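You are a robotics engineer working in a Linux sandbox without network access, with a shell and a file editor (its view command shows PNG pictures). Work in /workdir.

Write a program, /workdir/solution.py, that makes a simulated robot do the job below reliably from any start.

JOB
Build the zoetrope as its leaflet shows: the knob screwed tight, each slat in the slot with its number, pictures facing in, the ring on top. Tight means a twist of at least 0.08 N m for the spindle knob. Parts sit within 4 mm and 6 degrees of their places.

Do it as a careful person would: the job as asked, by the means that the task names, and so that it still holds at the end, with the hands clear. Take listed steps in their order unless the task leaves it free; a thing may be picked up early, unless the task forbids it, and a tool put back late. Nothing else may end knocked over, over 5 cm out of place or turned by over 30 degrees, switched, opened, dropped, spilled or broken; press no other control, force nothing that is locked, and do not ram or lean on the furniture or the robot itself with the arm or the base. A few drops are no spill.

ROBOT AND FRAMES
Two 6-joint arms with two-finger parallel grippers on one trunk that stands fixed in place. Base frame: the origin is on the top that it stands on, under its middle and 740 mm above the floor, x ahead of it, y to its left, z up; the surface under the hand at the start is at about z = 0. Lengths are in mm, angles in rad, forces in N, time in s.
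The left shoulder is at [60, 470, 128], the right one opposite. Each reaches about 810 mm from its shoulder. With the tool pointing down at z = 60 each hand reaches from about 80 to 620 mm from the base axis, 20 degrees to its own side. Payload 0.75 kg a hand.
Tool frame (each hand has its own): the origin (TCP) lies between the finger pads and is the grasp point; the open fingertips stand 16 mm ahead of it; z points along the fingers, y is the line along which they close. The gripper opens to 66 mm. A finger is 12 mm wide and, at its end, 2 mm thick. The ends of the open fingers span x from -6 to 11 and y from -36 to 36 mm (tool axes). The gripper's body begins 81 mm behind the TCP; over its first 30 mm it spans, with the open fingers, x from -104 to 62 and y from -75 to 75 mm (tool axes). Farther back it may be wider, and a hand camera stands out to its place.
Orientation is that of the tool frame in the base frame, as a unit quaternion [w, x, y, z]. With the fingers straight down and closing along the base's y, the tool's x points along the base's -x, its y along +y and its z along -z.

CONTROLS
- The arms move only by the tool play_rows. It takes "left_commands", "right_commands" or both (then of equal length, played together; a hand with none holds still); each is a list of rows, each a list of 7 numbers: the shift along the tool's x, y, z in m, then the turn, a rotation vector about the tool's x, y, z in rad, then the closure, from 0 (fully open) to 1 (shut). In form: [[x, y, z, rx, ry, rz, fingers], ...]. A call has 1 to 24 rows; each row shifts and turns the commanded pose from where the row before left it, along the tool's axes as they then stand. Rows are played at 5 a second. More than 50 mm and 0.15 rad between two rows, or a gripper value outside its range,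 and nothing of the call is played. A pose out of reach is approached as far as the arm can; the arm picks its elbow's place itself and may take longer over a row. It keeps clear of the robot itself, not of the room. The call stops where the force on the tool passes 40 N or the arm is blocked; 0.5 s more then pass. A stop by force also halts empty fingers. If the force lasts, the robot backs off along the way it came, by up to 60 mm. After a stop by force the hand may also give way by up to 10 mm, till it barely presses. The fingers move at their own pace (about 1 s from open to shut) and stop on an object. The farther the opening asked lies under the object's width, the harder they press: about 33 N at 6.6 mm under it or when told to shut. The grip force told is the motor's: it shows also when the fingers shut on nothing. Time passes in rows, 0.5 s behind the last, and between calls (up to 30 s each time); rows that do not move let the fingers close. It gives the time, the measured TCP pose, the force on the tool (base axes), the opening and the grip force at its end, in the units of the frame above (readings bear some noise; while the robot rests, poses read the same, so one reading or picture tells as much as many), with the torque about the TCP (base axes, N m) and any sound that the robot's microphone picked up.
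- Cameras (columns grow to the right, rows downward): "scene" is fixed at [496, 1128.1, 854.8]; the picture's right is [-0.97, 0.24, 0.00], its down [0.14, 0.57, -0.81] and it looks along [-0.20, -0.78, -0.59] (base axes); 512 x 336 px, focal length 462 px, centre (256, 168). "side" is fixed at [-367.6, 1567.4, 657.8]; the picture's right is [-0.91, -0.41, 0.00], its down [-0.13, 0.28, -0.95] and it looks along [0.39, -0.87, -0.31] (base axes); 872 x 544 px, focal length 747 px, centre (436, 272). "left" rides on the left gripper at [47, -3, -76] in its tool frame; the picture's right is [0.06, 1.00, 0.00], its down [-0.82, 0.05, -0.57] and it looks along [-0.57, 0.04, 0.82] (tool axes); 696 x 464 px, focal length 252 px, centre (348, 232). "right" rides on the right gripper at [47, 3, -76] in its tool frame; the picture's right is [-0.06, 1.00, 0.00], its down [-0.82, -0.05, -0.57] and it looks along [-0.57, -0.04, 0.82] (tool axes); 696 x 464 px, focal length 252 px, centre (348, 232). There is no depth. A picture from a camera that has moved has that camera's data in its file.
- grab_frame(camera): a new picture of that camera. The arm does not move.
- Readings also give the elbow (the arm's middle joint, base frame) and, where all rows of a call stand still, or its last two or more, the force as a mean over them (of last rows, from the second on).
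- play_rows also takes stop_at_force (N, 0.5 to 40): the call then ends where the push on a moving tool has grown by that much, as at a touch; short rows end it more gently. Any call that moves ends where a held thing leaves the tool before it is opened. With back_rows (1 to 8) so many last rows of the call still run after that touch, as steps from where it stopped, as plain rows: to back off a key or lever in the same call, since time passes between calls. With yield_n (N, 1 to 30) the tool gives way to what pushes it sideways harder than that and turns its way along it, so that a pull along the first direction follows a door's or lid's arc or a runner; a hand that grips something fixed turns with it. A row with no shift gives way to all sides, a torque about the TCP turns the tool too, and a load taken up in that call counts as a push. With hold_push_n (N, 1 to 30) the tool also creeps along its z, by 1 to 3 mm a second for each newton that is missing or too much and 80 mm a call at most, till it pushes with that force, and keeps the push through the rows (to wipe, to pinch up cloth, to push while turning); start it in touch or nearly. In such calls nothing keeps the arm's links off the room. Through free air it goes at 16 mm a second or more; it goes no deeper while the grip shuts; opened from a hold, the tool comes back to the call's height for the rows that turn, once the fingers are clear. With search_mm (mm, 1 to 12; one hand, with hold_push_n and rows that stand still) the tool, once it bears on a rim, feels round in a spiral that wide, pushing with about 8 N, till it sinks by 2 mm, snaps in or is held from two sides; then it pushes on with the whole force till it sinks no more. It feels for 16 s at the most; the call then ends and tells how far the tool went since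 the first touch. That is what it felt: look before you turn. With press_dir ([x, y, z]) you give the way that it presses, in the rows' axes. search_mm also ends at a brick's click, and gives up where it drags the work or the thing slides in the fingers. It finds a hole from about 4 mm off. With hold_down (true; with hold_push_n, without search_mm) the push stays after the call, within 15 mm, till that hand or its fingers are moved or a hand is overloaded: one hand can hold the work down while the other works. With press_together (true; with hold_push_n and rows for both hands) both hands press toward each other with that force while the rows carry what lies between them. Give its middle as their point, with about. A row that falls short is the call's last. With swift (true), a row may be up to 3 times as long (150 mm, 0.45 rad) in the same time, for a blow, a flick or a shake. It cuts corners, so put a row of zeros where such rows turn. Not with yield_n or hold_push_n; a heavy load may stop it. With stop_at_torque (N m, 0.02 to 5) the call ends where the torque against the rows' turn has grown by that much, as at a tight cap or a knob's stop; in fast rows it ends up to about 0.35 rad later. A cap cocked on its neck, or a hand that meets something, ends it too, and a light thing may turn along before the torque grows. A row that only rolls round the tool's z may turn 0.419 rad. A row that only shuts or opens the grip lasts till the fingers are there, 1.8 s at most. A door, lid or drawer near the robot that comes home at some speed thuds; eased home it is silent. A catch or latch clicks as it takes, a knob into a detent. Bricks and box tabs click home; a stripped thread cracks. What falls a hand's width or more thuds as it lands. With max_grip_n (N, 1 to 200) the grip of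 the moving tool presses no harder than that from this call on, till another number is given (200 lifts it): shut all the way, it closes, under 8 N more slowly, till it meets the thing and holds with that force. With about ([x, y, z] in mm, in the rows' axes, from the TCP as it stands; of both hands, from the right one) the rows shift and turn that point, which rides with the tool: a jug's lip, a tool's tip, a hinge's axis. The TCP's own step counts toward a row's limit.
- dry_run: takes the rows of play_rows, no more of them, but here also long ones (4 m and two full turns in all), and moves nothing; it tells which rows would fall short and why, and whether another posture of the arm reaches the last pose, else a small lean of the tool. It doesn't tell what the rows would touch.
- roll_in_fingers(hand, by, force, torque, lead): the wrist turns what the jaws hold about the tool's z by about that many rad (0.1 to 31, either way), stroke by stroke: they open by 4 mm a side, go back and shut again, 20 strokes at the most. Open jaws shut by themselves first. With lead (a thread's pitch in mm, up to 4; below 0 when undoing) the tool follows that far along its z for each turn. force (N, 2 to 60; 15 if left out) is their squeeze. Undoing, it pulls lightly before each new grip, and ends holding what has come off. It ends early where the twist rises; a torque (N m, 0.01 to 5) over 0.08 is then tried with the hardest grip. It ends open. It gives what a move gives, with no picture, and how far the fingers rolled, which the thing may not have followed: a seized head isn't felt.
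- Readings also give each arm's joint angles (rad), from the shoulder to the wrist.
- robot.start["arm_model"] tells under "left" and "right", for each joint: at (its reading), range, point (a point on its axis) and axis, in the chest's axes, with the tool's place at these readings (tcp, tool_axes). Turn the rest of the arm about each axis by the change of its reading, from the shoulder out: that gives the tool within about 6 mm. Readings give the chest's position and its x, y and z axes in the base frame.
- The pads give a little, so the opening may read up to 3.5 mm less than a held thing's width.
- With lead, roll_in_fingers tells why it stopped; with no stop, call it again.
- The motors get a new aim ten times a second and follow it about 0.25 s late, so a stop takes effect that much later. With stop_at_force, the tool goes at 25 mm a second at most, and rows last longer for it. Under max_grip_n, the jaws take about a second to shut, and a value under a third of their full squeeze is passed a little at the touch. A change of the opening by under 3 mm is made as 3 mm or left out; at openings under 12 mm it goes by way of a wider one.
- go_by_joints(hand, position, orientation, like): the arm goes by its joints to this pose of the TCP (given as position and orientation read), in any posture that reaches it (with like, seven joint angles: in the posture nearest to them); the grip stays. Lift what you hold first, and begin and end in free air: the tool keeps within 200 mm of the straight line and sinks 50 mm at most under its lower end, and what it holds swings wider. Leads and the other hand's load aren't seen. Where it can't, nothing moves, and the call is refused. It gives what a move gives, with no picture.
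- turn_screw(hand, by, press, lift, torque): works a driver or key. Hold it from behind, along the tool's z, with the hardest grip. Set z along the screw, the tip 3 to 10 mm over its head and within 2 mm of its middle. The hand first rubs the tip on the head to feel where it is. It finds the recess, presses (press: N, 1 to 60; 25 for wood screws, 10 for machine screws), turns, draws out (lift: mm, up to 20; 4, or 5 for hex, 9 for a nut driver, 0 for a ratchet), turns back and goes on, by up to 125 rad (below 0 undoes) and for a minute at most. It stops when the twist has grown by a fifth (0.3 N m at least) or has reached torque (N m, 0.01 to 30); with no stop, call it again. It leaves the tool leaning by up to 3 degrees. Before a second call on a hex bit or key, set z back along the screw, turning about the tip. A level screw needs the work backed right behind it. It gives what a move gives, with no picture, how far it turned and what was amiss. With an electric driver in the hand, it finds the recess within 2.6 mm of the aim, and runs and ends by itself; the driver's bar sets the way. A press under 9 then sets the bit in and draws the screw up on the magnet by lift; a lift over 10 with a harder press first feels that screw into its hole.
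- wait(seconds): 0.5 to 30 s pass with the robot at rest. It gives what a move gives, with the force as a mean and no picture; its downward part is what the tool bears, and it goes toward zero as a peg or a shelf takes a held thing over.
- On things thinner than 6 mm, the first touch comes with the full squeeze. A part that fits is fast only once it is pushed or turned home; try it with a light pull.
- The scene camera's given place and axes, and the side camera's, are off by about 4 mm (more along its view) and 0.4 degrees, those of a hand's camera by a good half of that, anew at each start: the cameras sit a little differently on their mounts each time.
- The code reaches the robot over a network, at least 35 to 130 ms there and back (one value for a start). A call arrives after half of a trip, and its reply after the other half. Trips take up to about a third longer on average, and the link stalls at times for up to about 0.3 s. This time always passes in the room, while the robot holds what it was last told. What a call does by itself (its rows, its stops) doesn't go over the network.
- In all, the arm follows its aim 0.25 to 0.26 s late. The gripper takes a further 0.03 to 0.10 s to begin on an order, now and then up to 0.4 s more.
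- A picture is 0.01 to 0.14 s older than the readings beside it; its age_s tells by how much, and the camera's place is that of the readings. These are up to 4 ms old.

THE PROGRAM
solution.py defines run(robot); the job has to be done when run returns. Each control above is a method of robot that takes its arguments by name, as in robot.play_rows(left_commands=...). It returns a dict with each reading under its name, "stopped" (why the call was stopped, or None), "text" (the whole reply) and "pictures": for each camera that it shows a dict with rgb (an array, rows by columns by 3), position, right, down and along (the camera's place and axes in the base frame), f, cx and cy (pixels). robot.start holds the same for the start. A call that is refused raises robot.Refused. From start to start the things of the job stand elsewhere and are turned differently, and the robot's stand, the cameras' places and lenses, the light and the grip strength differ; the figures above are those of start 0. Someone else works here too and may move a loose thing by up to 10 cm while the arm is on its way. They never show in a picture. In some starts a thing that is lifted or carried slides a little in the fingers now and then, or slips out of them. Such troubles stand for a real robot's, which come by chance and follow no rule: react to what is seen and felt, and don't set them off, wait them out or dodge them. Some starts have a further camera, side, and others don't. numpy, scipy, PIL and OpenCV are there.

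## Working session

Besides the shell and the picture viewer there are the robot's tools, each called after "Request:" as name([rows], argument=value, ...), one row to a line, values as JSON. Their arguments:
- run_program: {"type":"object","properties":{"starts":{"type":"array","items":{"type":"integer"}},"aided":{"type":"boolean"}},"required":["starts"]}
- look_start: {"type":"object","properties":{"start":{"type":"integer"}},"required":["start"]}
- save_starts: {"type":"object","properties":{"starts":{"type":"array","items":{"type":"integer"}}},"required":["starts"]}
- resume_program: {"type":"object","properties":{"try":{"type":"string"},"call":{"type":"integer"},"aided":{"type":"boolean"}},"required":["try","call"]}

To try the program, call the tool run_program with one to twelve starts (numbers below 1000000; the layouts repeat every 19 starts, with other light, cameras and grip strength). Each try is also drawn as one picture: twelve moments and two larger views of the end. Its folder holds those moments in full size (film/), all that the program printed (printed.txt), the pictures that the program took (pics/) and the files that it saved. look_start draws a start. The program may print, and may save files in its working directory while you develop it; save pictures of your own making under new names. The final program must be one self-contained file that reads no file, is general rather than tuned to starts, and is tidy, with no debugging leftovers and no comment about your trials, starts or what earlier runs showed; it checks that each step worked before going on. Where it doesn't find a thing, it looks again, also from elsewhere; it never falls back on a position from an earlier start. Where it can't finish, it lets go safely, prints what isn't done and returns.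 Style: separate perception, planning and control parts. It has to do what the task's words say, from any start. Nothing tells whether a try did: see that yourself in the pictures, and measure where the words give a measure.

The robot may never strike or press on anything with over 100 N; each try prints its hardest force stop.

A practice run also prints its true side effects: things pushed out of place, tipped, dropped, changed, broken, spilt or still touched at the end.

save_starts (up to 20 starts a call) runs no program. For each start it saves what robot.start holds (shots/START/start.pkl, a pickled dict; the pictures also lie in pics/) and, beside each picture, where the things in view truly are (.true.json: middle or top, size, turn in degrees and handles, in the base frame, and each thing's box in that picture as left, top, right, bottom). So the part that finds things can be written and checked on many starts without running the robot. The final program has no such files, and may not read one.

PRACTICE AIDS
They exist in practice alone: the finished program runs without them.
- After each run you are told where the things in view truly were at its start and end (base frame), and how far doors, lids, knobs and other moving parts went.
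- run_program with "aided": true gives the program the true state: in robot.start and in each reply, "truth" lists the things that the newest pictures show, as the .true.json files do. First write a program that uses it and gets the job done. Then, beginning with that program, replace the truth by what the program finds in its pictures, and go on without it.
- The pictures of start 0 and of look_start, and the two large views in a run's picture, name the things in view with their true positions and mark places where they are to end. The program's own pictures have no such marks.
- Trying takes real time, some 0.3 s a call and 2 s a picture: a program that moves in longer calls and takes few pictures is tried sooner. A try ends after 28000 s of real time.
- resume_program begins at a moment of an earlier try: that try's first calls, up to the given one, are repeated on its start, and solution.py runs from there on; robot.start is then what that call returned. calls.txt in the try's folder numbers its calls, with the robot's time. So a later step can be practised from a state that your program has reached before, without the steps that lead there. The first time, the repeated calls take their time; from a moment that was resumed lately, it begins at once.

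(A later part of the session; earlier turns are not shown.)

Request:
run_program(starts=[91,95,96,100,102,103,106,107,109,111,112,113], aided=true)

```text
start 91: the program ran to its end; ended at 1119 s after 702 calls; force stops 0; side effects: none; picture: runs/035_start91/film.png
truly, at the start (base frame, mm): zoetrope foot middle [314.0, 6.0, 47.0], turned -118.0 degrees; brass bearing middle [428.0, 229.0, 15.0], turned -141.0 degrees; slotted disc middle [242.0, 399.0, 22.0], turned 92.0 degrees; white spacer middle [632.0, 456.0, 6.0], turned -130.0 degrees; picture slat middle [506.0, -249.0, 52.0], turned -92.0 degrees; picture slat middle [480.0, 352.0, 52.0], turned -96.0 degrees; picture slat middle [500.0, -411.0, 52.0], turned -92.0 degrees; picture slat middle [463.0, 191.0, 52.0], turned -96.0 degrees; picture slat middle [491.0, 460.0, 52.0], turned -96.0 degrees; picture slat middle [508.0, -196.0, 52.0], turned -92.0 degrees; picture slat middle [474.0, 298.0, 52.0], turned -96.0 degrees; picture slat middle [502.0, -357.0, 52.0], turned -92.0 degrees; picture slat middle [485.0, 406.0, 52.0], turned -96.0 degrees; picture slat middle [510.0, -142.0, 52.0], turned -92.0 degrees; picture slat middle [504.0, -303.0, 52.0], turned -92.0 degrees; picture slat middle [469.0, 245.0, 52.0], turned -96.0 degrees
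truly, at the end (base frame, mm): zoetrope foot middle [228.0, 5.0, 47.0], turned -128.0 degrees; brass bearing middle [228.0, 4.0, 42.0], turned -154.0 degrees; slotted disc middle [227.0, 5.0, 61.0], turned 89.0 degrees; white spacer middle [227.0, 5.0, 80.0], turned 88.0 degrees; picture slat middle [169.0, 40.0, 95.0], turned 59.0 degrees; picture slat middle [195.0, 64.0, 95.0], turned 29.0 degrees; picture slat middle [229.0, 72.0, 95.0], turned -1.0 degrees; picture slat middle [262.0, 62.0, 95.0], turned -31.0 degrees; picture slat middle [288.0, 38.0, 95.0], turned -61.0 degrees; picture slat middle [294.0, 4.0, 95.0], turned -91.0 degrees; picture slat middle [284.0, -29.0, 95.0], turned -121.0 degrees; picture slat middle [260.0, -54.0, 95.0], turned -151.0 degrees; picture slat middle [226.0, -61.0, 95.0], turned 179.0 degrees; picture slat middle [193.0, -52.0, 95.0], turned 149.0 degrees; picture slat middle [169.0, -27.0, 95.0], turned 119.0 degrees; picture slat middle [161.0, 6.0, 95.0], turned 89.0 degrees
The zoetrope is built.

start 95: the program ran to its end; ended at 977 s after 624 calls; force stops 0; side effects: none; picture: runs/035_start95/film.png
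truly, at the start (base frame, mm): zoetrope foot middle [236.0, 46.0, 47.0], turned -91.0 degrees; brass bearing middle [360.0, 229.0, 15.0], turned 140.0 degrees; slotted disc middle [153.0, 249.0, 22.0], turned 136.0 degrees; white spacer middle [376.0, 77.0, 6.0], turned -6.0 degrees; picture slat middle [396.0, -218.0, 52.0], turned -89.0 degrees; picture slat middle [411.0, 366.0, 52.0], turned -90.0 degrees; picture slat middle [400.0, -380.0, 52.0], turned -89.0 degrees; picture slat middle [411.0, 204.0, 52.0], turned -90.0 degrees; picture slat middle [411.0, 474.0, 52.0], turned -90.0 degrees; picture slat middle [395.0, -164.0, 52.0], turned -89.0 degrees; picture slat middle [411.0, 312.0, 52.0], turned -90.0 degrees; picture slat middle [399.0, -326.0, 52.0], turned -89.0 degrees; picture slat middle [411.0, 420.0, 52.0], turned -90.0 degrees; picture slat middle [394.0, -110.0, 52.0], turned -89.0 degrees; picture slat middle [398.0, -272.0, 52.0], turned -89.0 degrees; picture slat middle [411.0, 258.0, 52.0], turned -90.0 degrees
truly, at the end (base frame, mm): zoetrope foot middle [229.0, 22.0, 47.0], turned -94.0 degrees; brass bearing middle [229.0, 22.0, 42.0], turned 93.0 degrees; slotted disc middle [228.0, 22.0, 61.0], turned 104.0 degrees; white spacer middle [229.0, 22.0, 80.0], turned 167.0 degrees; picture slat middle [164.0, 40.0, 95.0], turned 74.0 degrees; picture slat middle [182.0, 70.0, 95.0], turned 44.0 degrees; picture slat middle [212.0, 87.0, 95.0], turned 14.0 degrees; picture slat middle [247.0, 87.0, 95.0], turned -15.0 degrees; picture slat middle [277.0, 70.0, 95.0], turned -46.0 degrees; picture slat middle [295.0, 39.0, 95.0], turned -76.0 degrees; picture slat middle [295.0, 3.0, 95.0], turned -106.0 degrees; picture slat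 middle [277.0, -27.0, 95.0], turned -136.0 degrees; picture slat middle [245.0, -44.0, 95.0], turned -166.0 degrees; picture slat middle [210.0, -44.0, 95.0], turned 165.0 degrees; picture slat middle [181.0, -24.0, 95.0], turned 134.0 degrees; picture slat middle [164.0, 6.0, 95.0], turned 104.0 degrees
The zoetrope is built.

start 96: the program ran to its end; ended at 992 s after 627 calls; force stops 0; side effects: none; picture: runs/035_start96/film.png
truly, at the start (base frame, mm): zoetrope foot middle [325.0, 26.0, 47.0], turned -74.0 degrees; brass bearing middle [268.0, 428.0, 15.0], turned -29.0 degrees; slotted disc middle [274.0, 234.0, 22.0], turned -169.0 degrees; white spacer middle [459.0, 216.0, 15.0], turned 93.0 degrees; picture slat middle [483.0, -234.0, 52.0], turned -85.0 degrees; picture slat middle [494.0, 356.0, 52.0], turned -85.0 degrees; picture slat middle [497.0, -395.0, 52.0], turned -85.0 degrees; picture slat middle [507.0, 194.0, 52.0], turned -85.0 degrees; picture slat middle [485.0, 463.0, 52.0], turned -85.0 degrees; picture slat middle [479.0, -180.0, 52.0], turned -85.0 degrees; picture slat middle [498.0, 302.0, 52.0], turned -85.0 degrees; picture slat middle [492.0, -341.0, 52.0], turned -85.0 degrees; picture slat middle [489.0, 410.0, 52.0], turned -85.0 degrees; picture slat middle [474.0, -126.0, 52.0], turned -85.0 degrees; picture slat middle [488.0, -287.0, 52.0], turned -85.0 degrees; picture slat middle [502.0, 248.0, 52.0], turned -85.0 degrees
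truly, at the end (base frame, mm): zoetrope foot middle [227.0, -1.0, 47.0], turned -76.0 degrees; brass bearing middle [227.0, -2.0, 42.0], turned -59.0 degrees; slotted disc middle [227.0, -1.0, 61.0], turned 88.0 degrees; white spacer middle [227.0, -1.0, 80.0], turned -63.0 degrees; picture slat middle [171.0, 33.0, 95.0], turned 58.0 degrees; picture slat middle [195.0, 58.0, 95.0], turned 28.0 degrees; picture slat middle [229.0, 66.0, 95.0], turned -2.0 degrees; picture slat middle [263.0, 56.0, 95.0], turned -32.0 degrees; picture slat middle [286.0, 31.0, 95.0], turned -62.0 degrees; picture slat middle [295.0, -3.0, 95.0], turned -92.0 degrees; picture slat middle [286.0, -37.0, 95.0], turned -122.0 degrees; picture slat middle [260.0, -62.0, 95.0], turned -152.0 degrees; picture slat middle [225.0, -70.0, 95.0], turned 178.0 degrees; picture slat middle [191.0, -59.0, 95.0], turned 148.0 degrees; picture slat middle [168.0, -33.0, 95.0], turned 118.0 degrees; picture slat middle [159.0, 1.0, 95.0], turned 88.0 degrees
The zoetrope is built.

start 100: the program ran to its end; ended at 1052 s after 697 calls; force stops 0; side effects: none; picture: runs/035_start100/film.png
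truly, at the start (base frame, mm): zoetrope foot middle [266.0, 95.0, 47.0], turned -95.0 degrees; brass bearing middle [254.0, 453.0, 15.0], turned -164.0 degrees; slotted disc middle [311.0, 319.0, 22.0], turned -90.0 degrees; white spacer middle [113.0, 248.0, 6.0], turned -133.0 degrees; picture slat middle [431.0, -199.0, 52.0], turned -90.0 degrees; picture slat middle [461.0, 416.0, 52.0], turned -90.0 degrees; picture slat middle [430.0, -361.0, 52.0], turned -90.0 degrees; picture slat middle [461.0, 254.0, 52.0], turned -90.0 degrees; picture slat middle [461.0, 524.0, 52.0], turned -90.0 degrees; picture slat middle [431.0, -145.0, 52.0], turned -90.0 degrees; picture slat middle [461.0, 362.0, 52.0], turned -90.0 degrees; picture slat middle [430.0, -307.0, 52.0], turned -90.0 degrees; picture slat middle [461.0, 470.0, 52.0], turned -90.0 degrees; picture slat middle [431.0, -91.0, 52.0], turned -90.0 degrees; picture slat middle [430.0, -253.0, 52.0], turned -90.0 degrees; picture slat middle [461.0, 308.0, 52.0], turned -90.0 degrees
truly, at the end (base frame, mm): zoetrope foot middle [231.0, 22.0, 47.0], turned -98.0 degrees; brass bearing middle [231.0, 22.0, 42.0], turned 142.0 degrees; slotted disc middle [231.0, 22.0, 61.0], turned 103.0 degrees; white spacer middle [231.0, 22.0, 80.0], turned -167.0 degrees; picture slat middle [167.0, 42.0, 95.0], turned 73.0 degrees; picture slat middle [185.0, 71.0, 95.0], turned 43.0 degrees; picture slat middle [216.0, 88.0, 95.0], turned 13.0 degrees; picture slat middle [251.0, 85.0, 95.0], turned -17.0 degrees; picture slat middle [279.0, 67.0, 95.0], turned -47.0 degrees; picture slat middle [296.0, 37.0, 95.0], turned -77.0 degrees; picture slat middle [294.0, 2.0, 95.0], turned -107.0 degrees; picture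 slat middle [276.0, -27.0, 95.0], turned -137.0 degrees; picture slat middle [246.0, -44.0, 95.0], turned -167.0 degrees; picture slat middle [210.0, -44.0, 95.0], turned 163.0 degrees; picture slat middle [181.0, -24.0, 95.0], turned 133.0 degrees; picture slat middle [164.0, 7.0, 95.0], turned 103.0 degrees
The zoetrope is built.

start 102: the program ran to its end; ended at 1065 s after 659 calls; force stops 0; side effects: none; picture: runs/035_start102/film.png
truly, at the start (base frame, mm): zoetrope foot middle [336.0, 25.0, 47.0], turned -82.0 degrees; brass bearing middle [292.0, 445.0, 15.0], turned -152.0 degrees; slotted disc middle [330.0, 267.0, 22.0], turned -89.0 degrees; white spacer middle [205.0, 411.0, 9.0], turned 89.0 degrees; picture slat middle [511.0, -244.0, 52.0], turned -90.0 degrees; picture slat middle [479.0, 367.0, 52.0], turned -89.0 degrees; picture slat middle [511.0, -406.0, 52.0], turned -90.0 degrees; picture slat middle [481.0, 205.0, 52.0], turned -89.0 degrees; picture slat middle [477.0, 474.0, 52.0], turned -89.0 degrees; picture slat middle [511.0, -190.0, 52.0], turned -90.0 degrees; picture slat middle [479.0, 313.0, 52.0], turned -89.0 degrees; picture slat middle [511.0, -352.0, 52.0], turned -90.0 degrees; picture slat middle [478.0, 420.0, 52.0], turned -89.0 degrees; picture slat middle [511.0, -136.0, 52.0], turned -90.0 degrees; picture slat middle [511.0, -298.0, 52.0], turned -90.0 degrees; picture slat middle [480.0, 259.0, 52.0], turned -89.0 degrees
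truly, at the end (base frame, mm): zoetrope foot middle [280.0, 0.0, 47.0], turned -82.0 degrees; brass bearing middle [280.0, -1.0, 42.0], turned 164.0 degrees; slotted disc middle [280.0, 0.0, 61.0], turned 92.0 degrees; white spacer middle [280.0, 0.0, 80.0], turned 105.0 degrees; picture slat middle [221.0, 31.0, 95.0], turned 62.0 degrees; picture slat middle [244.0, 56.0, 95.0], turned 32.0 degrees; picture slat middle [278.0, 66.0, 95.0], turned 2.0 degrees; picture slat middle [311.0, 60.0, 95.0], turned -28.0 degrees; picture slat middle [336.0, 35.0, 95.0], turned -58.0 degrees; picture slat middle [348.0, 2.0, 95.0], turned -88.0 degrees; picture slat middle [340.0, -32.0, 95.0], turned -118.0 degrees; picture slat middle [316.0, -58.0, 95.0], turned -148.0 degrees; picture slat middle [283.0, -68.0, 95.0], turned -178.0 degrees; picture slat middle [248.0, -60.0, 95.0], turned 152.0 degrees; picture slat middle [222.0, -37.0, 95.0], turned 122.0 degrees; picture slat middle [212.0, -3.0, 95.0], turned 92.0 degrees
The zoetrope is built.

start 103: the program ran to its end; ended at 953 s after 599 calls; force stops 0; side effects: none; picture: runs/035_start103/film.png
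truly, at the start (base frame, mm): zoetrope foot middle [216.0, 34.0, 47.0], turned -98.0 degrees; brass bearing middle [512.0, 482.0, 6.0], turned -78.0 degrees; slotted disc middle [246.0, 248.0, 22.0], turned -90.0 degrees; white spacer middle [319.0, 112.0, 6.0], turned 116.0 degrees; picture slat middle [401.0, -259.0, 52.0], turned -90.0 degrees; picture slat middle [397.0, 343.0, 52.0], turned -90.0 degrees; picture slat middle [400.0, -421.0, 52.0], turned -90.0 degrees; picture slat middle [396.0, 181.0, 52.0], turned -90.0 degrees; picture slat middle [398.0, 451.0, 52.0], turned -90.0 degrees; picture slat middle [401.0, -205.0, 52.0], turned -90.0 degrees; picture slat middle [396.0, 289.0, 52.0], turned -90.0 degrees; picture slat middle [400.0, -367.0, 52.0], turned -90.0 degrees; picture slat middle [397.0, 397.0, 52.0], turned -90.0 degrees; picture slat middle [401.0, -151.0, 52.0], turned -90.0 degrees; picture slat middle [401.0, -313.0, 52.0], turned -90.0 degrees; picture slat middle [396.0, 235.0, 52.0], turned -90.0 degrees
truly, at the end (base frame, mm): zoetrope foot middle [226.0, 0.0, 47.0], turned -101.0 degrees; brass bearing middle [226.0, 0.0, 42.0], turned -106.0 degrees; slotted disc middle [226.0, 0.0, 61.0], turned 92.0 degrees; white spacer middle [225.0, 0.0, 80.0], turned -47.0 degrees; picture slat middle [166.0, 32.0, 95.0], turned 62.0 degrees; picture slat middle [189.0, 59.0, 95.0], turned 32.0 degrees; picture slat middle [224.0, 68.0, 95.0], turned 2.0 degrees; picture slat middle [258.0, 60.0, 95.0], turned -28.0 degrees; picture slat middle [283.0, 36.0, 95.0], turned -58.0 degrees; picture slat middle [293.0, 3.0, 95.0], turned -88.0 degrees; picture slat middle [285.0, -31.0, 95.0], turned -118.0 degrees; picture slat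 middle [261.0, -57.0, 95.0], turned -148.0 degrees; picture slat middle [228.0, -67.0, 95.0], turned -178.0 degrees; picture slat middle [193.0, -59.0, 95.0], turned 152.0 degrees; picture slat middle [169.0, -36.0, 95.0], turned 122.0 degrees; picture slat middle [158.0, -2.0, 95.0], turned 92.0 degrees
The zoetrope is built.

start 106: the program ran to its end; ended at 1008 s after 632 calls; force stops 0; side effects: none; picture: runs/035_start106/film.png
truly, at the start (base frame, mm): zoetrope foot middle [215.0, 48.0, 47.0], turned -97.0 degrees; brass bearing middle [313.0, 499.0, 15.0], turned 102.0 degrees; slotted disc middle [261.0, 269.0, 22.0], turned -90.0 degrees; white spacer middle [27.0, 148.0, 6.0], turned -9.0 degrees; picture slat middle [388.0, -255.0, 52.0], turned -94.0 degrees; picture slat middle [411.0, 366.0, 52.0], turned -90.0 degrees; picture slat middle [377.0, -416.0, 52.0], turned -94.0 degrees; picture slat middle [411.0, 204.0, 52.0], turned -90.0 degrees; picture slat middle [411.0, 474.0, 52.0], turned -90.0 degrees; picture slat middle [391.0, -201.0, 52.0], turned -94.0 degrees; picture slat middle [411.0, 312.0, 52.0], turned -90.0 degrees; picture slat middle [380.0, -362.0, 52.0], turned -94.0 degrees; picture slat middle [411.0, 420.0, 52.0], turned -90.0 degrees; picture slat middle [395.0, -147.0, 52.0], turned -94.0 degrees; picture slat middle [384.0, -308.0, 52.0], turned -94.0 degrees; picture slat middle [411.0, 258.0, 52.0], turned -90.0 degrees
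truly, at the end (base frame, mm): zoetrope foot middle [237.0, 1.0, 47.0], turned -106.0 degrees; brass bearing middle [237.0, 1.0, 42.0], turned 94.0 degrees; slotted disc middle [237.0, 1.0, 61.0], turned 89.0 degrees; white spacer middle [237.0, 1.0, 80.0], turned -91.0 degrees; picture slat middle [181.0, 35.0, 95.0], turned 59.0 degrees; picture slat middle [205.0, 61.0, 95.0], turned 29.0 degrees; picture slat middle [238.0, 67.0, 95.0], turned -1.0 degrees; picture slat middle [272.0, 60.0, 95.0], turned -31.0 degrees; picture slat middle [296.0, 35.0, 95.0], turned -61.0 degrees; picture slat middle [306.0, 1.0, 95.0], turned -91.0 degrees; picture slat middle [295.0, -33.0, 95.0], turned -121.0 degrees; picture slat middle [270.0, -58.0, 95.0], turned -151.0 degrees; picture slat middle [236.0, -65.0, 95.0], turned 179.0 degrees; picture slat middle [202.0, -56.0, 95.0], turned 149.0 degrees; picture slat middle [180.0, -31.0, 95.0], turned 119.0 degrees; picture slat middle [170.0, 3.0, 95.0], turned 89.0 degrees
The zoetrope is built.

start 107: the program ran to its end; ended at 1059 s after 673 calls; force stops 0; side effects: none; picture: runs/035_start107/film.png
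truly, at the start (base frame, mm): zoetrope foot middle [317.0, 60.0, 47.0], turned -83.0 degrees; brass bearing middle [411.0, 476.0, 15.0], turned 69.0 degrees; slotted disc middle [225.0, 301.0, 22.0], turned 6.0 degrees; white spacer middle [246.0, 423.0, 15.0], turned -120.0 degrees; picture slat middle [486.0, -207.0, 52.0], turned -85.0 degrees; picture slat middle [485.0, 343.0, 52.0], turned -92.0 degrees; picture slat middle [499.0, -368.0, 52.0], turned -85.0 degrees; picture slat middle [480.0, 182.0, 52.0], turned -92.0 degrees; picture slat middle [488.0, 451.0, 52.0], turned -92.0 degrees; picture slat middle [482.0, -153.0, 52.0], turned -85.0 degrees; picture slat middle [483.0, 290.0, 52.0], turned -92.0 degrees; picture slat middle [495.0, -314.0, 52.0], turned -85.0 degrees; picture slat middle [486.0, 397.0, 52.0], turned -92.0 degrees; picture slat middle [477.0, -99.0, 52.0], turned -85.0 degrees; picture slat middle [490.0, -260.0, 52.0], turned -85.0 degrees; picture slat middle [482.0, 236.0, 52.0], turned -92.0 degrees
truly, at the end (base frame, mm): zoetrope foot middle [232.0, 13.0, 47.0], turned -89.0 degrees; brass bearing middle [232.0, 13.0, 42.0], turned 5.0 degrees; slotted disc middle [232.0, 13.0, 61.0], turned 103.0 degrees; white spacer middle [232.0, 13.0, 80.0], turned 73.0 degrees; picture slat middle [168.0, 32.0, 95.0], turned 73.0 degrees; picture slat middle [186.0, 61.0, 95.0], turned 43.0 degrees; picture slat middle [216.0, 78.0, 95.0], turned 13.0 degrees; picture slat middle [250.0, 77.0, 95.0], turned -17.0 degrees; picture slat middle [282.0, 60.0, 95.0], turned -47.0 degrees; picture slat middle [298.0, 29.0, 95.0], turned -77.0 degrees; picture slat middle [295.0, -6.0, 95.0], turned -107.0 degrees; picture slat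 middle [277.0, -35.0, 95.0], turned -137.0 degrees; picture slat middle [247.0, -52.0, 95.0], turned -167.0 degrees; picture slat middle [213.0, -50.0, 95.0], turned 163.0 degrees; picture slat middle [183.0, -32.0, 95.0], turned 133.0 degrees; picture slat middle [165.0, -2.0, 95.0], turned 104.0 degrees
The zoetrope is built.

start 109: the program ran to its end; ended at 523 s after 407 calls; force stops 0; side effects: none; picture: runs/035_start109/film.png
truly, at the start (base frame, mm): zoetrope foot middle [237.0, 59.0, 47.0], turned -105.0 degrees; brass bearing middle [123.0, 290.0, 6.0], turned 29.0 degrees; slotted disc middle [261.0, 269.0, 22.0], turned -90.0 degrees; white spacer middle [109.0, 345.0, 6.0], turned -127.0 degrees; picture slat middle [395.0, -256.0, 52.0], turned -89.0 degrees; picture slat middle [411.0, 366.0, 52.0], turned -90.0 degrees; picture slat middle [398.0, -418.0, 52.0], turned -89.0 degrees; picture slat middle [411.0, 204.0, 52.0], turned -90.0 degrees; picture slat middle [411.0, 474.0, 52.0], turned -90.0 degrees; picture slat middle [394.0, -202.0, 52.0], turned -89.0 degrees; picture slat middle [411.0, 312.0, 52.0], turned -90.0 degrees; picture slat middle [397.0, -364.0, 52.0], turned -89.0 degrees; picture slat middle [411.0, 420.0, 52.0], turned -90.0 degrees; picture slat middle [393.0, -148.0, 52.0], turned -89.0 degrees; picture slat middle [396.0, -310.0, 52.0], turned -89.0 degrees; picture slat middle [411.0, 258.0, 52.0], turned -90.0 degrees
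truly, at the end (base frame, mm): zoetrope foot middle [238.0, -2.0, 47.0], turned -103.0 degrees; brass bearing middle [238.0, -2.0, 42.0], turned -8.0 degrees; slotted disc middle [238.0, -2.0, 61.0], turned 114.0 degrees; white spacer middle [109.0, 345.0, 6.0], turned -127.0 degrees; picture slat middle [395.0, -256.0, 52.0], turned -89.0 degrees; picture slat middle [411.0, 366.0, 52.0], turned -90.0 degrees; picture slat middle [398.0, -418.0, 52.0], turned -89.0 degrees; picture slat middle [411.0, 204.0, 52.0], turned -90.0 degrees; picture slat middle [411.0, 474.0, 52.0], turned -90.0 degrees; picture slat middle [394.0, -202.0, 52.0], turned -89.0 degrees; picture slat middle [411.0, 312.0, 52.0], turned -90.0 degrees; picture slat middle [397.0, -364.0, 52.0], turned -89.0 degrees; picture slat middle [411.0, 420.0, 52.0], turned -90.0 degrees; picture slat middle [393.0, -148.0, 52.0], turned -89.0 degrees; picture slat middle [396.0, -310.0, 52.0], turned -89.0 degrees; picture slat middle [411.0, 258.0, 52.0], turned -90.0 degrees
Stopped: the spacer could not be taken. Not done: spacer, knob, slat 1, slat 2, slat 3, slat 4, slat 5, slat 6, slat 7, slat 8, slat 9, slat 10, slat 11, slat 12, ring.

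start 111: the program ran to its end; ended at 978 s after 645 calls; force stops 0; side effects: none; picture: runs/035_start111/film.png
truly, at the start (base frame, mm): zoetrope foot middle [324.0, 32.0, 47.0], turned -89.0 degrees; brass bearing middle [222.0, 68.0, 6.0], turned 33.0 degrees; slotted disc middle [237.0, 285.0, 22.0], turned 166.0 degrees; white spacer middle [284.0, 416.0, 15.0], turned -1.0 degrees; picture slat middle [496.0, -243.0, 52.0], turned -91.0 degrees; picture slat middle [487.0, 372.0, 52.0], turned -89.0 degrees; picture slat middle [494.0, -405.0, 52.0], turned -91.0 degrees; picture slat middle [490.0, 210.0, 52.0], turned -89.0 degrees; picture slat middle [485.0, 480.0, 52.0], turned -89.0 degrees; picture slat middle [497.0, -189.0, 52.0], turned -91.0 degrees; picture slat middle [488.0, 318.0, 52.0], turned -89.0 degrees; picture slat middle [495.0, -351.0, 52.0], turned -91.0 degrees; picture slat middle [486.0, 426.0, 52.0], turned -89.0 degrees; picture slat middle [498.0, -135.0, 52.0], turned -91.0 degrees; picture slat middle [495.0, -297.0, 52.0], turned -91.0 degrees; picture slat middle [489.0, 264.0, 52.0], turned -89.0 degrees
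truly, at the end (base frame, mm): zoetrope foot middle [284.0, 6.0, 47.0], turned -99.0 degrees; brass bearing middle [284.0, 5.0, 42.0], turned -103.0 degrees; slotted disc middle [284.0, 6.0, 61.0], turned 91.0 degrees; picture slat middle [226.0, 38.0, 95.0], turned 61.0 degrees; picture slat middle [250.0, 63.0, 95.0], turned 31.0 degrees; picture slat middle [283.0, 73.0, 95.0], turned 1.0 degrees; picture slat middle [317.0, 65.0, 95.0], turned -29.0 degrees; picture slat middle [341.0, 40.0, 95.0], turned -59.0 degrees; picture slat middle [352.0, 7.0, 95.0], turned -89.0 degrees; picture slat middle [342.0, -27.0, 95.0], turned -119.0 degrees; picture slat middle [319.0, -53.0, 95.0], turned -149.0 degrees; picture slat middle [285.0, -62.0, 95.0], turned -179.0 degrees; picture slat middle [252.0, -53.0, 95.0], turned 151.0 degrees; picture slat middle [227.0, -28.0, 95.0], turned 121.0 degrees; picture slat middle [218.0, 5.0, 95.0], turned 91.0 degrees; top ring middle [285.0, 7.0, 132.0], turned 137.0 degrees
The zoetrope is built.

start 112: the program ran to its end; ended at 1181 s after 782 calls; force stops 0; side effects: none; picture: runs/035_start112/film.png
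truly, at the start (base frame, mm): zoetrope foot middle [335.0, 10.0, 47.0], turned -98.0 degrees; brass bearing middle [360.0, 519.0, 6.0], turned -85.0 degrees; slotted disc middle [265.0, 235.0, 22.0], turned -171.0 degrees; white spacer middle [191.0, 411.0, 6.0], turned 121.0 degrees; picture slat middle [501.0, -251.0, 52.0], turned -94.0 degrees; picture slat middle [511.0, 366.0, 52.0], turned -90.0 degrees; picture slat middle [490.0, -413.0, 52.0], turned -94.0 degrees; picture slat middle [511.0, 204.0, 52.0], turned -90.0 degrees; picture slat middle [511.0, 474.0, 52.0], turned -90.0 degrees; picture slat middle [504.0, -198.0, 52.0], turned -94.0 degrees; picture slat middle [511.0, 312.0, 52.0], turned -90.0 degrees; picture slat middle [494.0, -359.0, 52.0], turned -94.0 degrees; picture slat middle [511.0, 420.0, 52.0], turned -90.0 degrees; picture slat middle [508.0, -144.0, 52.0], turned -94.0 degrees; picture slat middle [497.0, -305.0, 52.0], turned -94.0 degrees; picture slat middle [511.0, 258.0, 52.0], turned -90.0 degrees
truly, at the end (base frame, mm): zoetrope foot middle [236.0, 2.0, 47.0], turned -99.0 degrees; brass bearing middle [237.0, 2.0, 42.0], turned -150.0 degrees; slotted disc middle [236.0, 2.0, 61.0], turned 87.0 degrees; white spacer middle [236.0, 2.0, 80.0], turned -4.0 degrees; picture slat middle [179.0, 39.0, 95.0], turned 57.0 degrees; picture slat middle [206.0, 61.0, 95.0], turned 27.0 degrees; picture slat middle [240.0, 69.0, 95.0], turned -3.0 degrees; picture slat middle [273.0, 58.0, 95.0], turned -33.0 degrees; picture slat middle [297.0, 32.0, 95.0], turned -63.0 degrees; picture slat middle [304.0, -2.0, 95.0], turned -93.0 degrees; picture slat middle [292.0, -34.0, 95.0], turned -123.0 degrees; picture slat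 middle [266.0, -57.0, 95.0], turned -153.0 degrees; picture slat middle [232.0, -64.0, 95.0], turned 177.0 degrees; picture slat middle [200.0, -54.0, 95.0], turned 147.0 degrees; picture slat middle [177.0, -28.0, 95.0], turned 117.0 degrees; picture slat middle [169.0, 6.0, 95.0], turned 87.0 degrees
The zoetrope is built.

start 113: the program ran to its end; ended at 458 s after 333 calls; force stops 0; side effects: none; picture: runs/035_start113/film.png
truly, at the start (base frame, mm): zoetrope foot middle [360.0, 9.0, 47.0], turned -111.0 degrees; brass bearing middle [472.0, 192.0, 15.0], turned -107.0 degrees; slotted disc middle [244.0, 388.0, 21.0], turned -154.0 degrees; white spacer middle [388.0, 129.0, 6.0], turned 0.0 degrees; picture slat middle [489.0, -231.0, 52.0], turned -91.0 degrees; picture slat middle [506.0, 371.0, 52.0], turned -90.0 degrees; picture slat middle [487.0, -393.0, 52.0], turned -91.0 degrees; picture slat middle [506.0, 209.0, 52.0], turned -90.0 degrees; picture slat middle [507.0, 479.0, 52.0], turned -90.0 degrees; picture slat middle [490.0, -177.0, 52.0], turned -91.0 degrees; picture slat middle [506.0, 317.0, 52.0], turned -90.0 degrees; picture slat middle [487.0, -339.0, 52.0], turned -91.0 degrees; picture slat middle [506.0, 425.0, 52.0], turned -90.0 degrees; picture slat middle [490.0, -123.0, 52.0], turned -91.0 degrees; picture slat middle [488.0, -285.0, 52.0], turned -91.0 degrees; picture slat middle [506.0, 263.0, 52.0], turned -90.0 degrees
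truly, at the end (base frame, mm): zoetrope foot middle [226.0, -1.0, 47.0], turned -95.0 degrees; brass bearing middle [475.0, 191.0, 15.0], turned -107.0 degrees; slotted disc middle [245.0, 386.0, 21.0], turned -154.0 degrees; white spacer middle [388.0, 129.0, 6.0], turned 0.0 degrees; picture slat middle [489.0, -231.0, 52.0], turned -91.0 degrees; picture slat middle [507.0, 370.0, 52.0], turned -90.0 degrees; picture slat middle [487.0, -393.0, 52.0], turned -91.0 degrees; picture slat middle [508.0, 208.0, 52.0], turned -90.0 degrees; picture slat middle [507.0, 478.0, 52.0], turned -90.0 degrees; picture slat middle [490.0, -177.0, 52.0], turned -91.0 degrees; picture slat middle [507.0, 316.0, 52.0], turned -90.0 degrees; picture slat middle [487.0, -339.0, 52.0], turned -91.0 degrees; picture slat middle [507.0, 424.0, 52.0], turned -90.0 degrees; picture slat middle [490.0, -123.0, 52.0], turned -91.0 degrees; picture slat middle [488.0, -285.0, 52.0], turned -91.0 degrees; picture slat middle [507.0, 262.0, 52.0], turned -90.0 degrees
Stopped: the bearing could not be taken. Not done: bearing, disc, spacer, knob, slat 1, slat 2, slat 3, slat 4, slat 5, slat 6, slat 7, slat 8, slat 9, slat 10, slat 11, slat 12, ring.
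```

```bash
cd /workdir; sed -n '/KEPT spacer/,$p' runs/035_start109/out.txt | cut -c1-220 | head -30; echo; sed -n '/KEPT bearing/,$p' runs/035_start113/out.txt | cut -c1-220 | head -40; grep -h "dial" runs/035_*/out.txt | awk '{print $5}' | sort | uniq -c | sort -rn | head -20
```

```text
 141   227  KEPT spacer
 141   227  slip_on spacer
 141   227   pick spacer
 141   227    choose_grip spacer -> (L,[ 0.9 -3.4 17.5]^180.0>105,41.00) tool [104.3 342.3  17.4]^0.0>-75
 145   236    refit v44 spacer -> True fit(0.91,71) d[ 0.  -0.1 -0.   0.3 -0.7 -0.2] est [103.7 345.    5.7] ^0.1>-0 true [109.0, 345.0, 6.0] ^0>-127.0
 154   246    close_on L -> False gap 40.8 off [-4.5 -1.2 -0.3  2.  -4.1 54.9]
 154   246    find spacer
 157   248     candidates  -> ([103.5 345.    0. ],[  55.5 -202.5    0. ],[ 120. -177.    0.])
 157   248     likeliest v45 spacer -> (1.00,[103.5 345.3  -0.1]^0.0>-0)
 157   248     recognise spacer [103.7 345.   -0.3] -> v45 est [103.5 345.3   5.9] ^0.0>-0 true [109.0, 345.0, 6.0] ^0>-127.0
 157   248    choose_grip spacer -> (L,[ 0.9 -3.4 17.5]^180.0>105,41.00) tool [104.4 342.   17.4]^0.0>-75
 160   252    refit v46 spacer -> True fit(0.89,71) d[-0.1 -0.1 -0.   0.1 -0.3 -0.3] est [103.7 345.1   5.7] ^0.1>0 true [109.0, 345.0, 6.0] ^0>-127.0
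 170   263    close_on L -> False gap 40.8 off [-3.1 -0.9  0.1  1.8 -5.1 54.6]
 170   263    find spacer
 173   266     candidates  -> ([103.5 345.    0. ],[  52.5 -213.     0. ],[ 120. -177.    0.])
 173   266     likeliest v47 spacer -> (1.00,[103.7 345.5  -0. ]^0.0>-0)
 173   266     recognise spacer [103.7 345.1  -0.3] -> v47 est [103.7 345.5   6. ] ^0.0>-0 true [109.0, 345.0, 6.0] ^0>-127.0
 173   266    choose_grip spacer -> (L,[ 0.9 -3.4 17.5]^180.0>105,41.00) tool [104.6 342.2  17.5]^0.0>-75
 176   269    refit v48 spacer -> True fit(0.87,69) d[ 0.  -0.  -0.   0.1 -0.3 -0.2] est [103.8 345.2   5.8] ^0.1>-0 true [109.0, 345.0, 6.0] ^0>-127.0
 185   280    close_on L -> False gap 40.8 off [-4.6 -1.5 -0.  -0.2 -5.6 56.9]
 185   280    find spacer
 188   282     candidates  -> ([103.5 345.    0. ],[ 121.5 -175.5    0. ],[  51. -213.    0.])
 188   282     likeliest v49 spacer -> (1.00,[103.6 345.3   0. ]^0.0>-0)
 188   282     recognise spacer [103.8 345.2  -0.2] -> v49 est [103.6 345.3   6. ] ^0.0>-0 true [109.0, 345.0, 6.0] ^0>-127.0
 188   282    choose_grip spacer -> (L,[ 0.9 -3.4 17.5]^180.0>105,41.00) tool [104.5 341.9  17.5]^0.0>-75
 191   286    refit v50 spacer -> True fit(0.91,72) d[-0.1 -0.  -0.   0.1  0.  -0.2] est [103.7 345.3   5.8] ^0.1>0 true [109.0, 345.0, 6.0] ^0>-127.0
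 198   294    close_on L -> False gap 40.8 off [-6.  -2.   0.3  3.  -8.7 57.9]
 198   294    find spacer
 201   297     candidates  -> ([103.5 345.    0. ],[  54.  -211.5    0. ],[ 121.5 -177.     0. ],[ 159. -144.    9.],[258.  226.5   9. ])
 201   297     likeliest v51 spacer -> (1.00,[103.6 345.3  -0. ]^0.0>-0)

  64   106  KEPT bearing
  64   106  slip_on bearing
  64   106   bring_foot_near 
  64   106    way_to_better_site  -> ([235.   0.   0.])
  64   106    way_to_better_site  -> ([235.   0.   0.])
  64   106    choose_grip foot -> (L,[ 0.7 -1.3 70.6]^166.0>120,29.74) tool [369.4  10.6  70.6]^14.0>-60
  68   116    sight v30 foot -> True fit(0.90,123) d[-0.  -0.1  0.   0.3 -0.5 -0.3] m7 est [368.5  12.   47.5] ^0.0>-0 true [360.0, 9.0, 47.0] ^0>-111.0
  68   116    refit v30 foot -> True fit(0.90,123) d[-0.  -0.1  0.   0.3 -0.5 -0.3] est [368.5  12.   47.5] ^0.0>-0 true [360.0, 9.0, 47.0] ^0>-111.0
  74   122    close_on L -> True gap 7.7 off [-0.2 -0.2  0.   2.8 -0.1  0.1]
  74   122    way_to_better_site  -> ([235.   0.   0.])
  86   141    study L foot
  89   143     sight v31 foot -> True fit(0.87,139) d[-0.   0.1 -0.  -0.3  0.3  0.4] m1 est [233.3  -0.5  47.5] ^0.0>-0 true [226.0, -1.0, 47.0] ^0>-95.0
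  91   146     sight v32 foot -> True fit(0.81,116) d[-0.1 -0.   0.1  0.8 -0.3  0.2] m6 est [233.6  -0.5  47.5] ^0.0>-0 true [226.0, -1.0, 47.0] ^0>-95.0
  91   146   pick bearing
  91   146    choose_grip bearing -> (L,[ 3.5  0.  17.5]^180.0>-180,48.00) tool [485.4 197.1  26.3]^0.3>0
  94   151    refit v33 bearing -> True fit(0.95,73) d[ 0.1 -0.1 -0.  -2.   2.4 -0.9] est [479.9 199.5  13.9] ^0.2>-0 true [472.0, 192.0, 15.0] ^0>-107.0
 103   161    close_on L -> False gap 47.8 off [ 1.2  1.5  0.4  0.7 -1.  36.7]
 103   161    find bearing
 106   164     candidates  -> ([480. 198.   9.],[466.5 183.    0. ],[457.5 201.    9. ],[502.5 198.    9. ],[489. 180.   0.])
 106   164     likeliest v34 bearing -> (0.86,[480.8 197.5   8.8]^0.1>0)
 106   164     recognise bearing [479.8 199.5   7.9] -> v34 est [480.8 197.5  14.8] ^0.1>0 true [473.0, 192.0, 15.0] ^0>-107.0
 106   164    choose_grip bearing -> (L,[ 3.5 -0.  17.5]^180.0>180,48.00) tool [484.4 197.5  26.3]^0.1>0
 109   169    refit v35 bearing -> True fit(0.91,70) d[-0.1  0.   0.  -0.9  2.1 -0.8] est [480.  199.6  14. ] ^0.1>0 true [473.0, 192.0, 15.0] ^0>-107.0
 116   178    close_on L -> False gap 47.8 off [ 1.   1.1  0.2  0.9 -1.7 38.5]
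 116   178    find bearing
 119   181     candidates  -> ([480. 198.   9.],[495.  184.5   0. ],[466.5 183.    0. ],[501.  205.5   9. ],[457.5 201.    9. ])
 119   181     likeliest v36 bearing -> (0.83,[481.2 197.6   8.8]^0.2>0)
 119   181     recognise bearing [480.  199.6   8. ] -> v36 est [481.2 197.6  14.8] ^0.2>0 true [473.0, 192.0, 15.0] ^0>-107.0
 119   181    choose_grip bearing -> (L,[ 3.5  0.  17.5]^180.0>-180,48.00) tool [484.7 197.6  26.3]^0.2>0
 122   185    refit v37 bearing -> True fit(0.91,70) d[-0.1 -0.1 -0.  -1.1  1.9 -0.8] est [480.1 199.6  14. ] ^0.1>-0 true [473.0, 192.0, 15.0] ^0>-107.0
 129   194    close_on L -> False gap 47.8 off [ 1.   0.7  0.5  0.   1.1 35.5]
 129   194    find bearing
 132   198     candidates  -> ([480. 198.   9.],[495.  184.5   0. ],[466.5 183.    0. ],[457.5 201.    9. ],[501.  205.5   9. ])
 132   198     likeliest v38 bearing -> (0.85,[481.  197.4   8.9]^0.0>0)
 132   198     recognise bearing [480.1 199.6   8. ] -> v38 est [481.  197.4  14.9] ^0.0>0 true [473.0, 192.0, 15.0] ^0>-107.0
 132   198    choose_grip bearing -> (L,[ 3.4  0.9 17.5]^180.0>-165,48.00) tool [484.4 198.3  26.4]^0.0>15
 135   202    refit v39 bearing -> True fit(0.78,61) d[-0.   0.2 -0.  -0.2  2.8 -0.5] est [480.9 200.2  14.5] ^0.2>-0 true [473.0, 192.0, 15.0] ^0>-107.0
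 142   211    close_on L -> False gap 47.8 off [ 0.7  1.1  0.1  1.4 -0.9 37.6]
 142   211    find bearing
 145   215     candidates  -> ([481.5 198.    9. ],[468. 183.   0.],[459. 201.   9.],[496.5 184.5   0. ],[502.5 205.5   9. ])
     19 None
      3 270.0
      1 90.0
      1 300.0
      1 240.0
      1 2.6
      1 180.0
      1 -4.2
      1 -3.8
```

```bash
cd /workdir && awk '$1>=143 && $1<=155' runs/035_start109/moves.txt | cut -c1-230; echo; awk '$1>=92 && $1<=104' runs/035_start113/moves.txt | cut -c1-230; python dev/shot.py 035_start109 44 45 035_start113 33 34; grep -E "choose_grip (spacer|bearing)|close_on" runs/025_start90/out.txt runs/025_start94/out.txt | head -14 | cut -c1-200
```

```text
143 r 13 [ 298.6 -339.4  259.6] F [7.3 3.2 3.2] M [0.01, -0.24, -0.02] gap 65.9 sum [ 113.4 -330.4  -53.2] [0.9 7.2 6. ] j [0.499, -0.293, 0.0, 1.773, 0.002, 1.646, 0.033] 
144 l 11 [108.8 335.9  64.9] F [ 2.3 -3.2  1.4] M [0.19, 0.19, 0.07] gap 40.8 sum [ 146.4 -157.9  189.1] [ 1.2  0.1 46.7] j [1.232, -0.639, 0.0, 2.695, -0.009, 1.045, -0.077] 
146 l 3 [107.4 327.4  28. ] F [0.6 0.1 4.8] M [0.18, 0.11, 0.01] gap 40.8 sum [-4.8 -2.8 37.7] [-0.1 -3.6 -0.4] j [1.265, -0.545, 0.0, 2.796, -0.017, 0.782, -0.031] 
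147 l 1 [108.8 325.4  31.2] F [ 1.  -4.8 -1. ] M [0.18, 0.0, -0.05] gap 40.8 sum [-5.6  1.2 -5.6] [-0.1 -1.9 -0.1] j [1.262, -0.569, 0.0, 2.798, -0.017, 0.778, -0.038] 
148 l 1 [108.2 326.4  29.8] F [-0.5  0.7  2.4] M [0.11, -0.01, -0.06] gap 40.8 sum [ 3.  -1.2  3.9] [0.3 1.3 0.1] j [1.26, -0.559, 0.0, 2.798, -0.014, 0.778, -0.042] 
149 l 3 [106.2 331.7  21.4] F [0.6 0.9 0.5] M [-0.16, 0.0, 0.03] gap 40.8 sum [10.2 -0.1 11.6] [ 0.2  4.9 -0. ] j [1.262, -0.504, 0.0, 2.8, -0.014, 0.777, -0.04] 
150 l 1 [106.2 331.7  21.4] F [-0.2  2.1  0.7] M [-0.17, 0.03, 0.05] gap 40.8 sum [ 1.9 -0.4  2.4] [0.  0.9 0. ] j [1.262, -0.504, 0.0, 2.8, -0.014, 0.778, -0.04] 
151 l 1 [106.1 331.8  21.4] F [ 0.6 -1.9 -0.7] M [-0.19, -0.02, 0.08] gap 40.8 sum [ 0. -0. -0.] [0. 0. 0.] j [1.262, -0.504, 0.0, 2.8, -0.014, 0.778, -0.04] 
152 l 1 [107.5 330.1  25.3] F [ 0.7 -5.1 -4.4] M [-0.23, -0.16, -0.02] gap 40.8 sum [-3.5  0.2 -4.3] [-0.1 -1.8 -0. ] j [1.25, -0.531, 0.0, 2.8, -0.007, 0.782, -0.061] 
153 l 2 [107.4 330.1  25.3] F [ 0.2 -4.9 -3.6] M [-0.25, -0.14, -0.07] gap 40.8 sum [0. 0. 0.] [-0.  0.  0.] j [1.25, -0.531, 0.0, 2.8, -0.007, 0.782, -0.061] 
154 l 7 [107.5 330.7  71.9] F [-0.3 -0.7 -5.8] M [-0.19, -0.08, 0.0] gap 40.8 sum [ -8.8   0.8 -49.8] [-0.1 -1.6  0. ] j [1.246, -0.702, 0.0, 2.704, -0.003, 1.026, -0.072] 
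155 l 2 [107.6 330.4  72.4] F [ 0.9 -1.7 -5.3] M [-0.15, -0.03, 0.04] gap 65.8 sum [0. 0. 0.] [ 0. -0.  0.] j [1.246, -0.703, 0.0, 2.702, -0.003, 1.026, -0.065] 

92 l 2 [203.6  14.2 153.9] F [-0.2  0.9  2.1] M [0.05, 0.07, 0.01] gap 47.8 sum [0. 0. 0.] [0. 0. 0.] j [1.344, 0.262, 0.0, 1.504, -0.208, 1.141, 0.819] 
93 l 12 [477.1 185.1  63.3] F [-9.5  6.8 -1. ] M [-0.05, -0.31, 0.0] gap 47.8 sum [-201.3  256.1  118. ] [ -5.3  17.6 -34.3] j [0.586, 0.592, 0.0, 1.253, 0.031, 1.3, 0.592] 
95 l 3 [478.9 186.5  29.2] F [ 1.6 -0.3  4.6] M [0.06, 0.25, 0.01] gap 47.8 sum [-0.1  5.6 38.7] [-0.3 -1.1 -0. ] j [0.586, 0.62, 0.0, 1.321, 0.023, 1.183, 0.59] 
96 l 1 [478.7 186.5  28.3] F [-2.8  1.6  1.5] M [-0.12, -0.04, 0.0] gap 47.8 sum [ 0.  -1.  -1.2] [-0.3  0.  -0.2] j [0.586, 0.621, 0.0, 1.323, 0.023, 1.183, 0.597] 
97 l 1 [478.2 187.2  28.3] F [-4.6  3.  -0.7] M [-0.17, -0.13, 0.05] gap 47.8 sum [-0.8 -0.  -5. ] [ 0.2 -0.5  0.4] j [0.586, 0.621, 0.0, 1.323, 0.021, 1.187, 0.597] 
98 l 3 [477.7 187.4  25.4] F [-10.2   6.1  13.6] M [0.24, -0.06, 0.03] gap 48.0 sum [ 3.   1.4 17.1] [-0.8  1.7 -0.4] j [0.588, 0.632, 0.0, 1.316, 0.021, 1.194, 0.597] 
99 l 2 [477.7 187.3  25.3] F [-9.5  6.4 16.9] M [0.35, -0.07, 0.02] gap 48.2 sum [0.6 0.3 3.8] [-0.4  0.5  0. ] j [0.588, 0.632, 0.0, 1.314, 0.021, 1.196, 0.599] 
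100 l 2 [477.9 187.2  25.1] F [-11.9   7.   21.1] M [0.5, -0.08, 0.06] gap 48.2 sum [0.7 0.5 4.3] [-0.3  0.5 -0.1] j [0.588, 0.637, 0.0, 1.306, 0.021, 1.204, 0.599] 
101 l 1 [477.9 187.2  25.1] F [-9.4  4.9 17.3] M [0.33, -0.17, 0.07] gap 48.2 sum [ 0.2  0.  -3.6] [ 0.1 -0.1  0. ] j [0.588, 0.639, 0.0, 1.302, 0.021, 1.21, 0.599] 
102 l 2 [478.  187.2  25.1] F [-8.7  5.  17. ] M [0.35, -0.22, 0.05] gap 48.0 sum [0. 0. 0.] [0. 0. 0.] j [0.588, 0.639, 0.0, 1.3, 0.021, 1.21, 0.6] 
103 l 7 [477.5 187.9  52.8] F [ 1.3 -0.8 -6. ] M [-0.23, -0.19, 0.0] gap 47.8 sum [ -3.4  -3.2 -59.1] [ 0.9 -1.3  0.2] j [0.586, 0.625, 0.0, 1.23, 0.019, 1.326, 0.602] 
104 l 2 [477.4 188.1  54.1] F [ 0.8 -0.1 -5.5] M [-0.11, -0.26, 0.0] gap 65.8 sum [0. 0. 0.] [0. 0. 0.] j [0.586, 0.623, 0.0, 1.229, 0.019, 1.332, 0.602] 
runs/025_start90/out.txt:  76   129    close_on L -> True gap 7.6 off [-0.6  0.1  0.   0.7 -0.3  0.1]
runs/025_start90/out.txt:  89   145    choose_grip bearing -> (L,[ 5.5 -5.5 17. ]^160.0>135,48.00) tool [123.8 285.1  17.1]^19.9>-45
runs/025_start90/out.txt:  99   157    close_on L -> True gap 23.0 off [-0.5 -0.7  1.2  2.  -2.6  1.8]
runs/025_start90/out.txt: 107   172    choose_grip bearing -> (L,[ 0.9  3.4 17.5]^180.0>-105,48.00) tool [356.  342.   26.5]^0.0>-15
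runs/025_start90/out.txt: 117   186    close_on L -> True gap 24.5 off [-0.1 -0.4 -0.6 -0.2 -4.5  2.9]
runs/025_start90/out.txt: 138   216    close_on L -> True gap 22.3 off [-0.  -0.   0.2  1.4  0.2 -1.6]
runs/025_start90/out.txt: 170   267    choose_grip spacer -> (L,[ 2.6 -9.5 15.9]^148.0>105,41.00) tool [105.6 336.2  16. ]^31.9>-75
runs/025_start90/out.txt: 180   282    close_on L -> True gap 17.6 off [-0.5 -0.2  0.1  1.8 -0.9  0.5]
runs/025_start90/out.txt: 188   295    choose_grip spacer -> (L,[ 3.5  0.  17.5]^180.0>-180,41.00) tool [336.7 281.9  26.5]^0.0>-30
runs/025_start90/out.txt: 197   306    close_on L -> True gap 17.6 off [-0.1 -0.2 -0.4 -1.3 -3.8  0.7]
runs/025_start90/out.txt: 228   346    close_on R -> True gap 25.9 off [ 0.3 -1.2 -0.3  2.8  1.8  1.2]
runs/025_start90/out.txt: 321   495    close_on R -> True gap 1.8 off [ 0.2 -0.3 -0.1  0.7  0.5  0.6]
runs/025_start90/out.txt: 350   543    close_on L -> True gap 1.8 off [-0.3  0.5 -0.  -0.3 -0.6 -2.5]
runs/025_start90/out.txt: 377   588    close_on R -> True gap 1.8 off [ 0.3  0.2 -0.   0.3  1.6  0. ]
```

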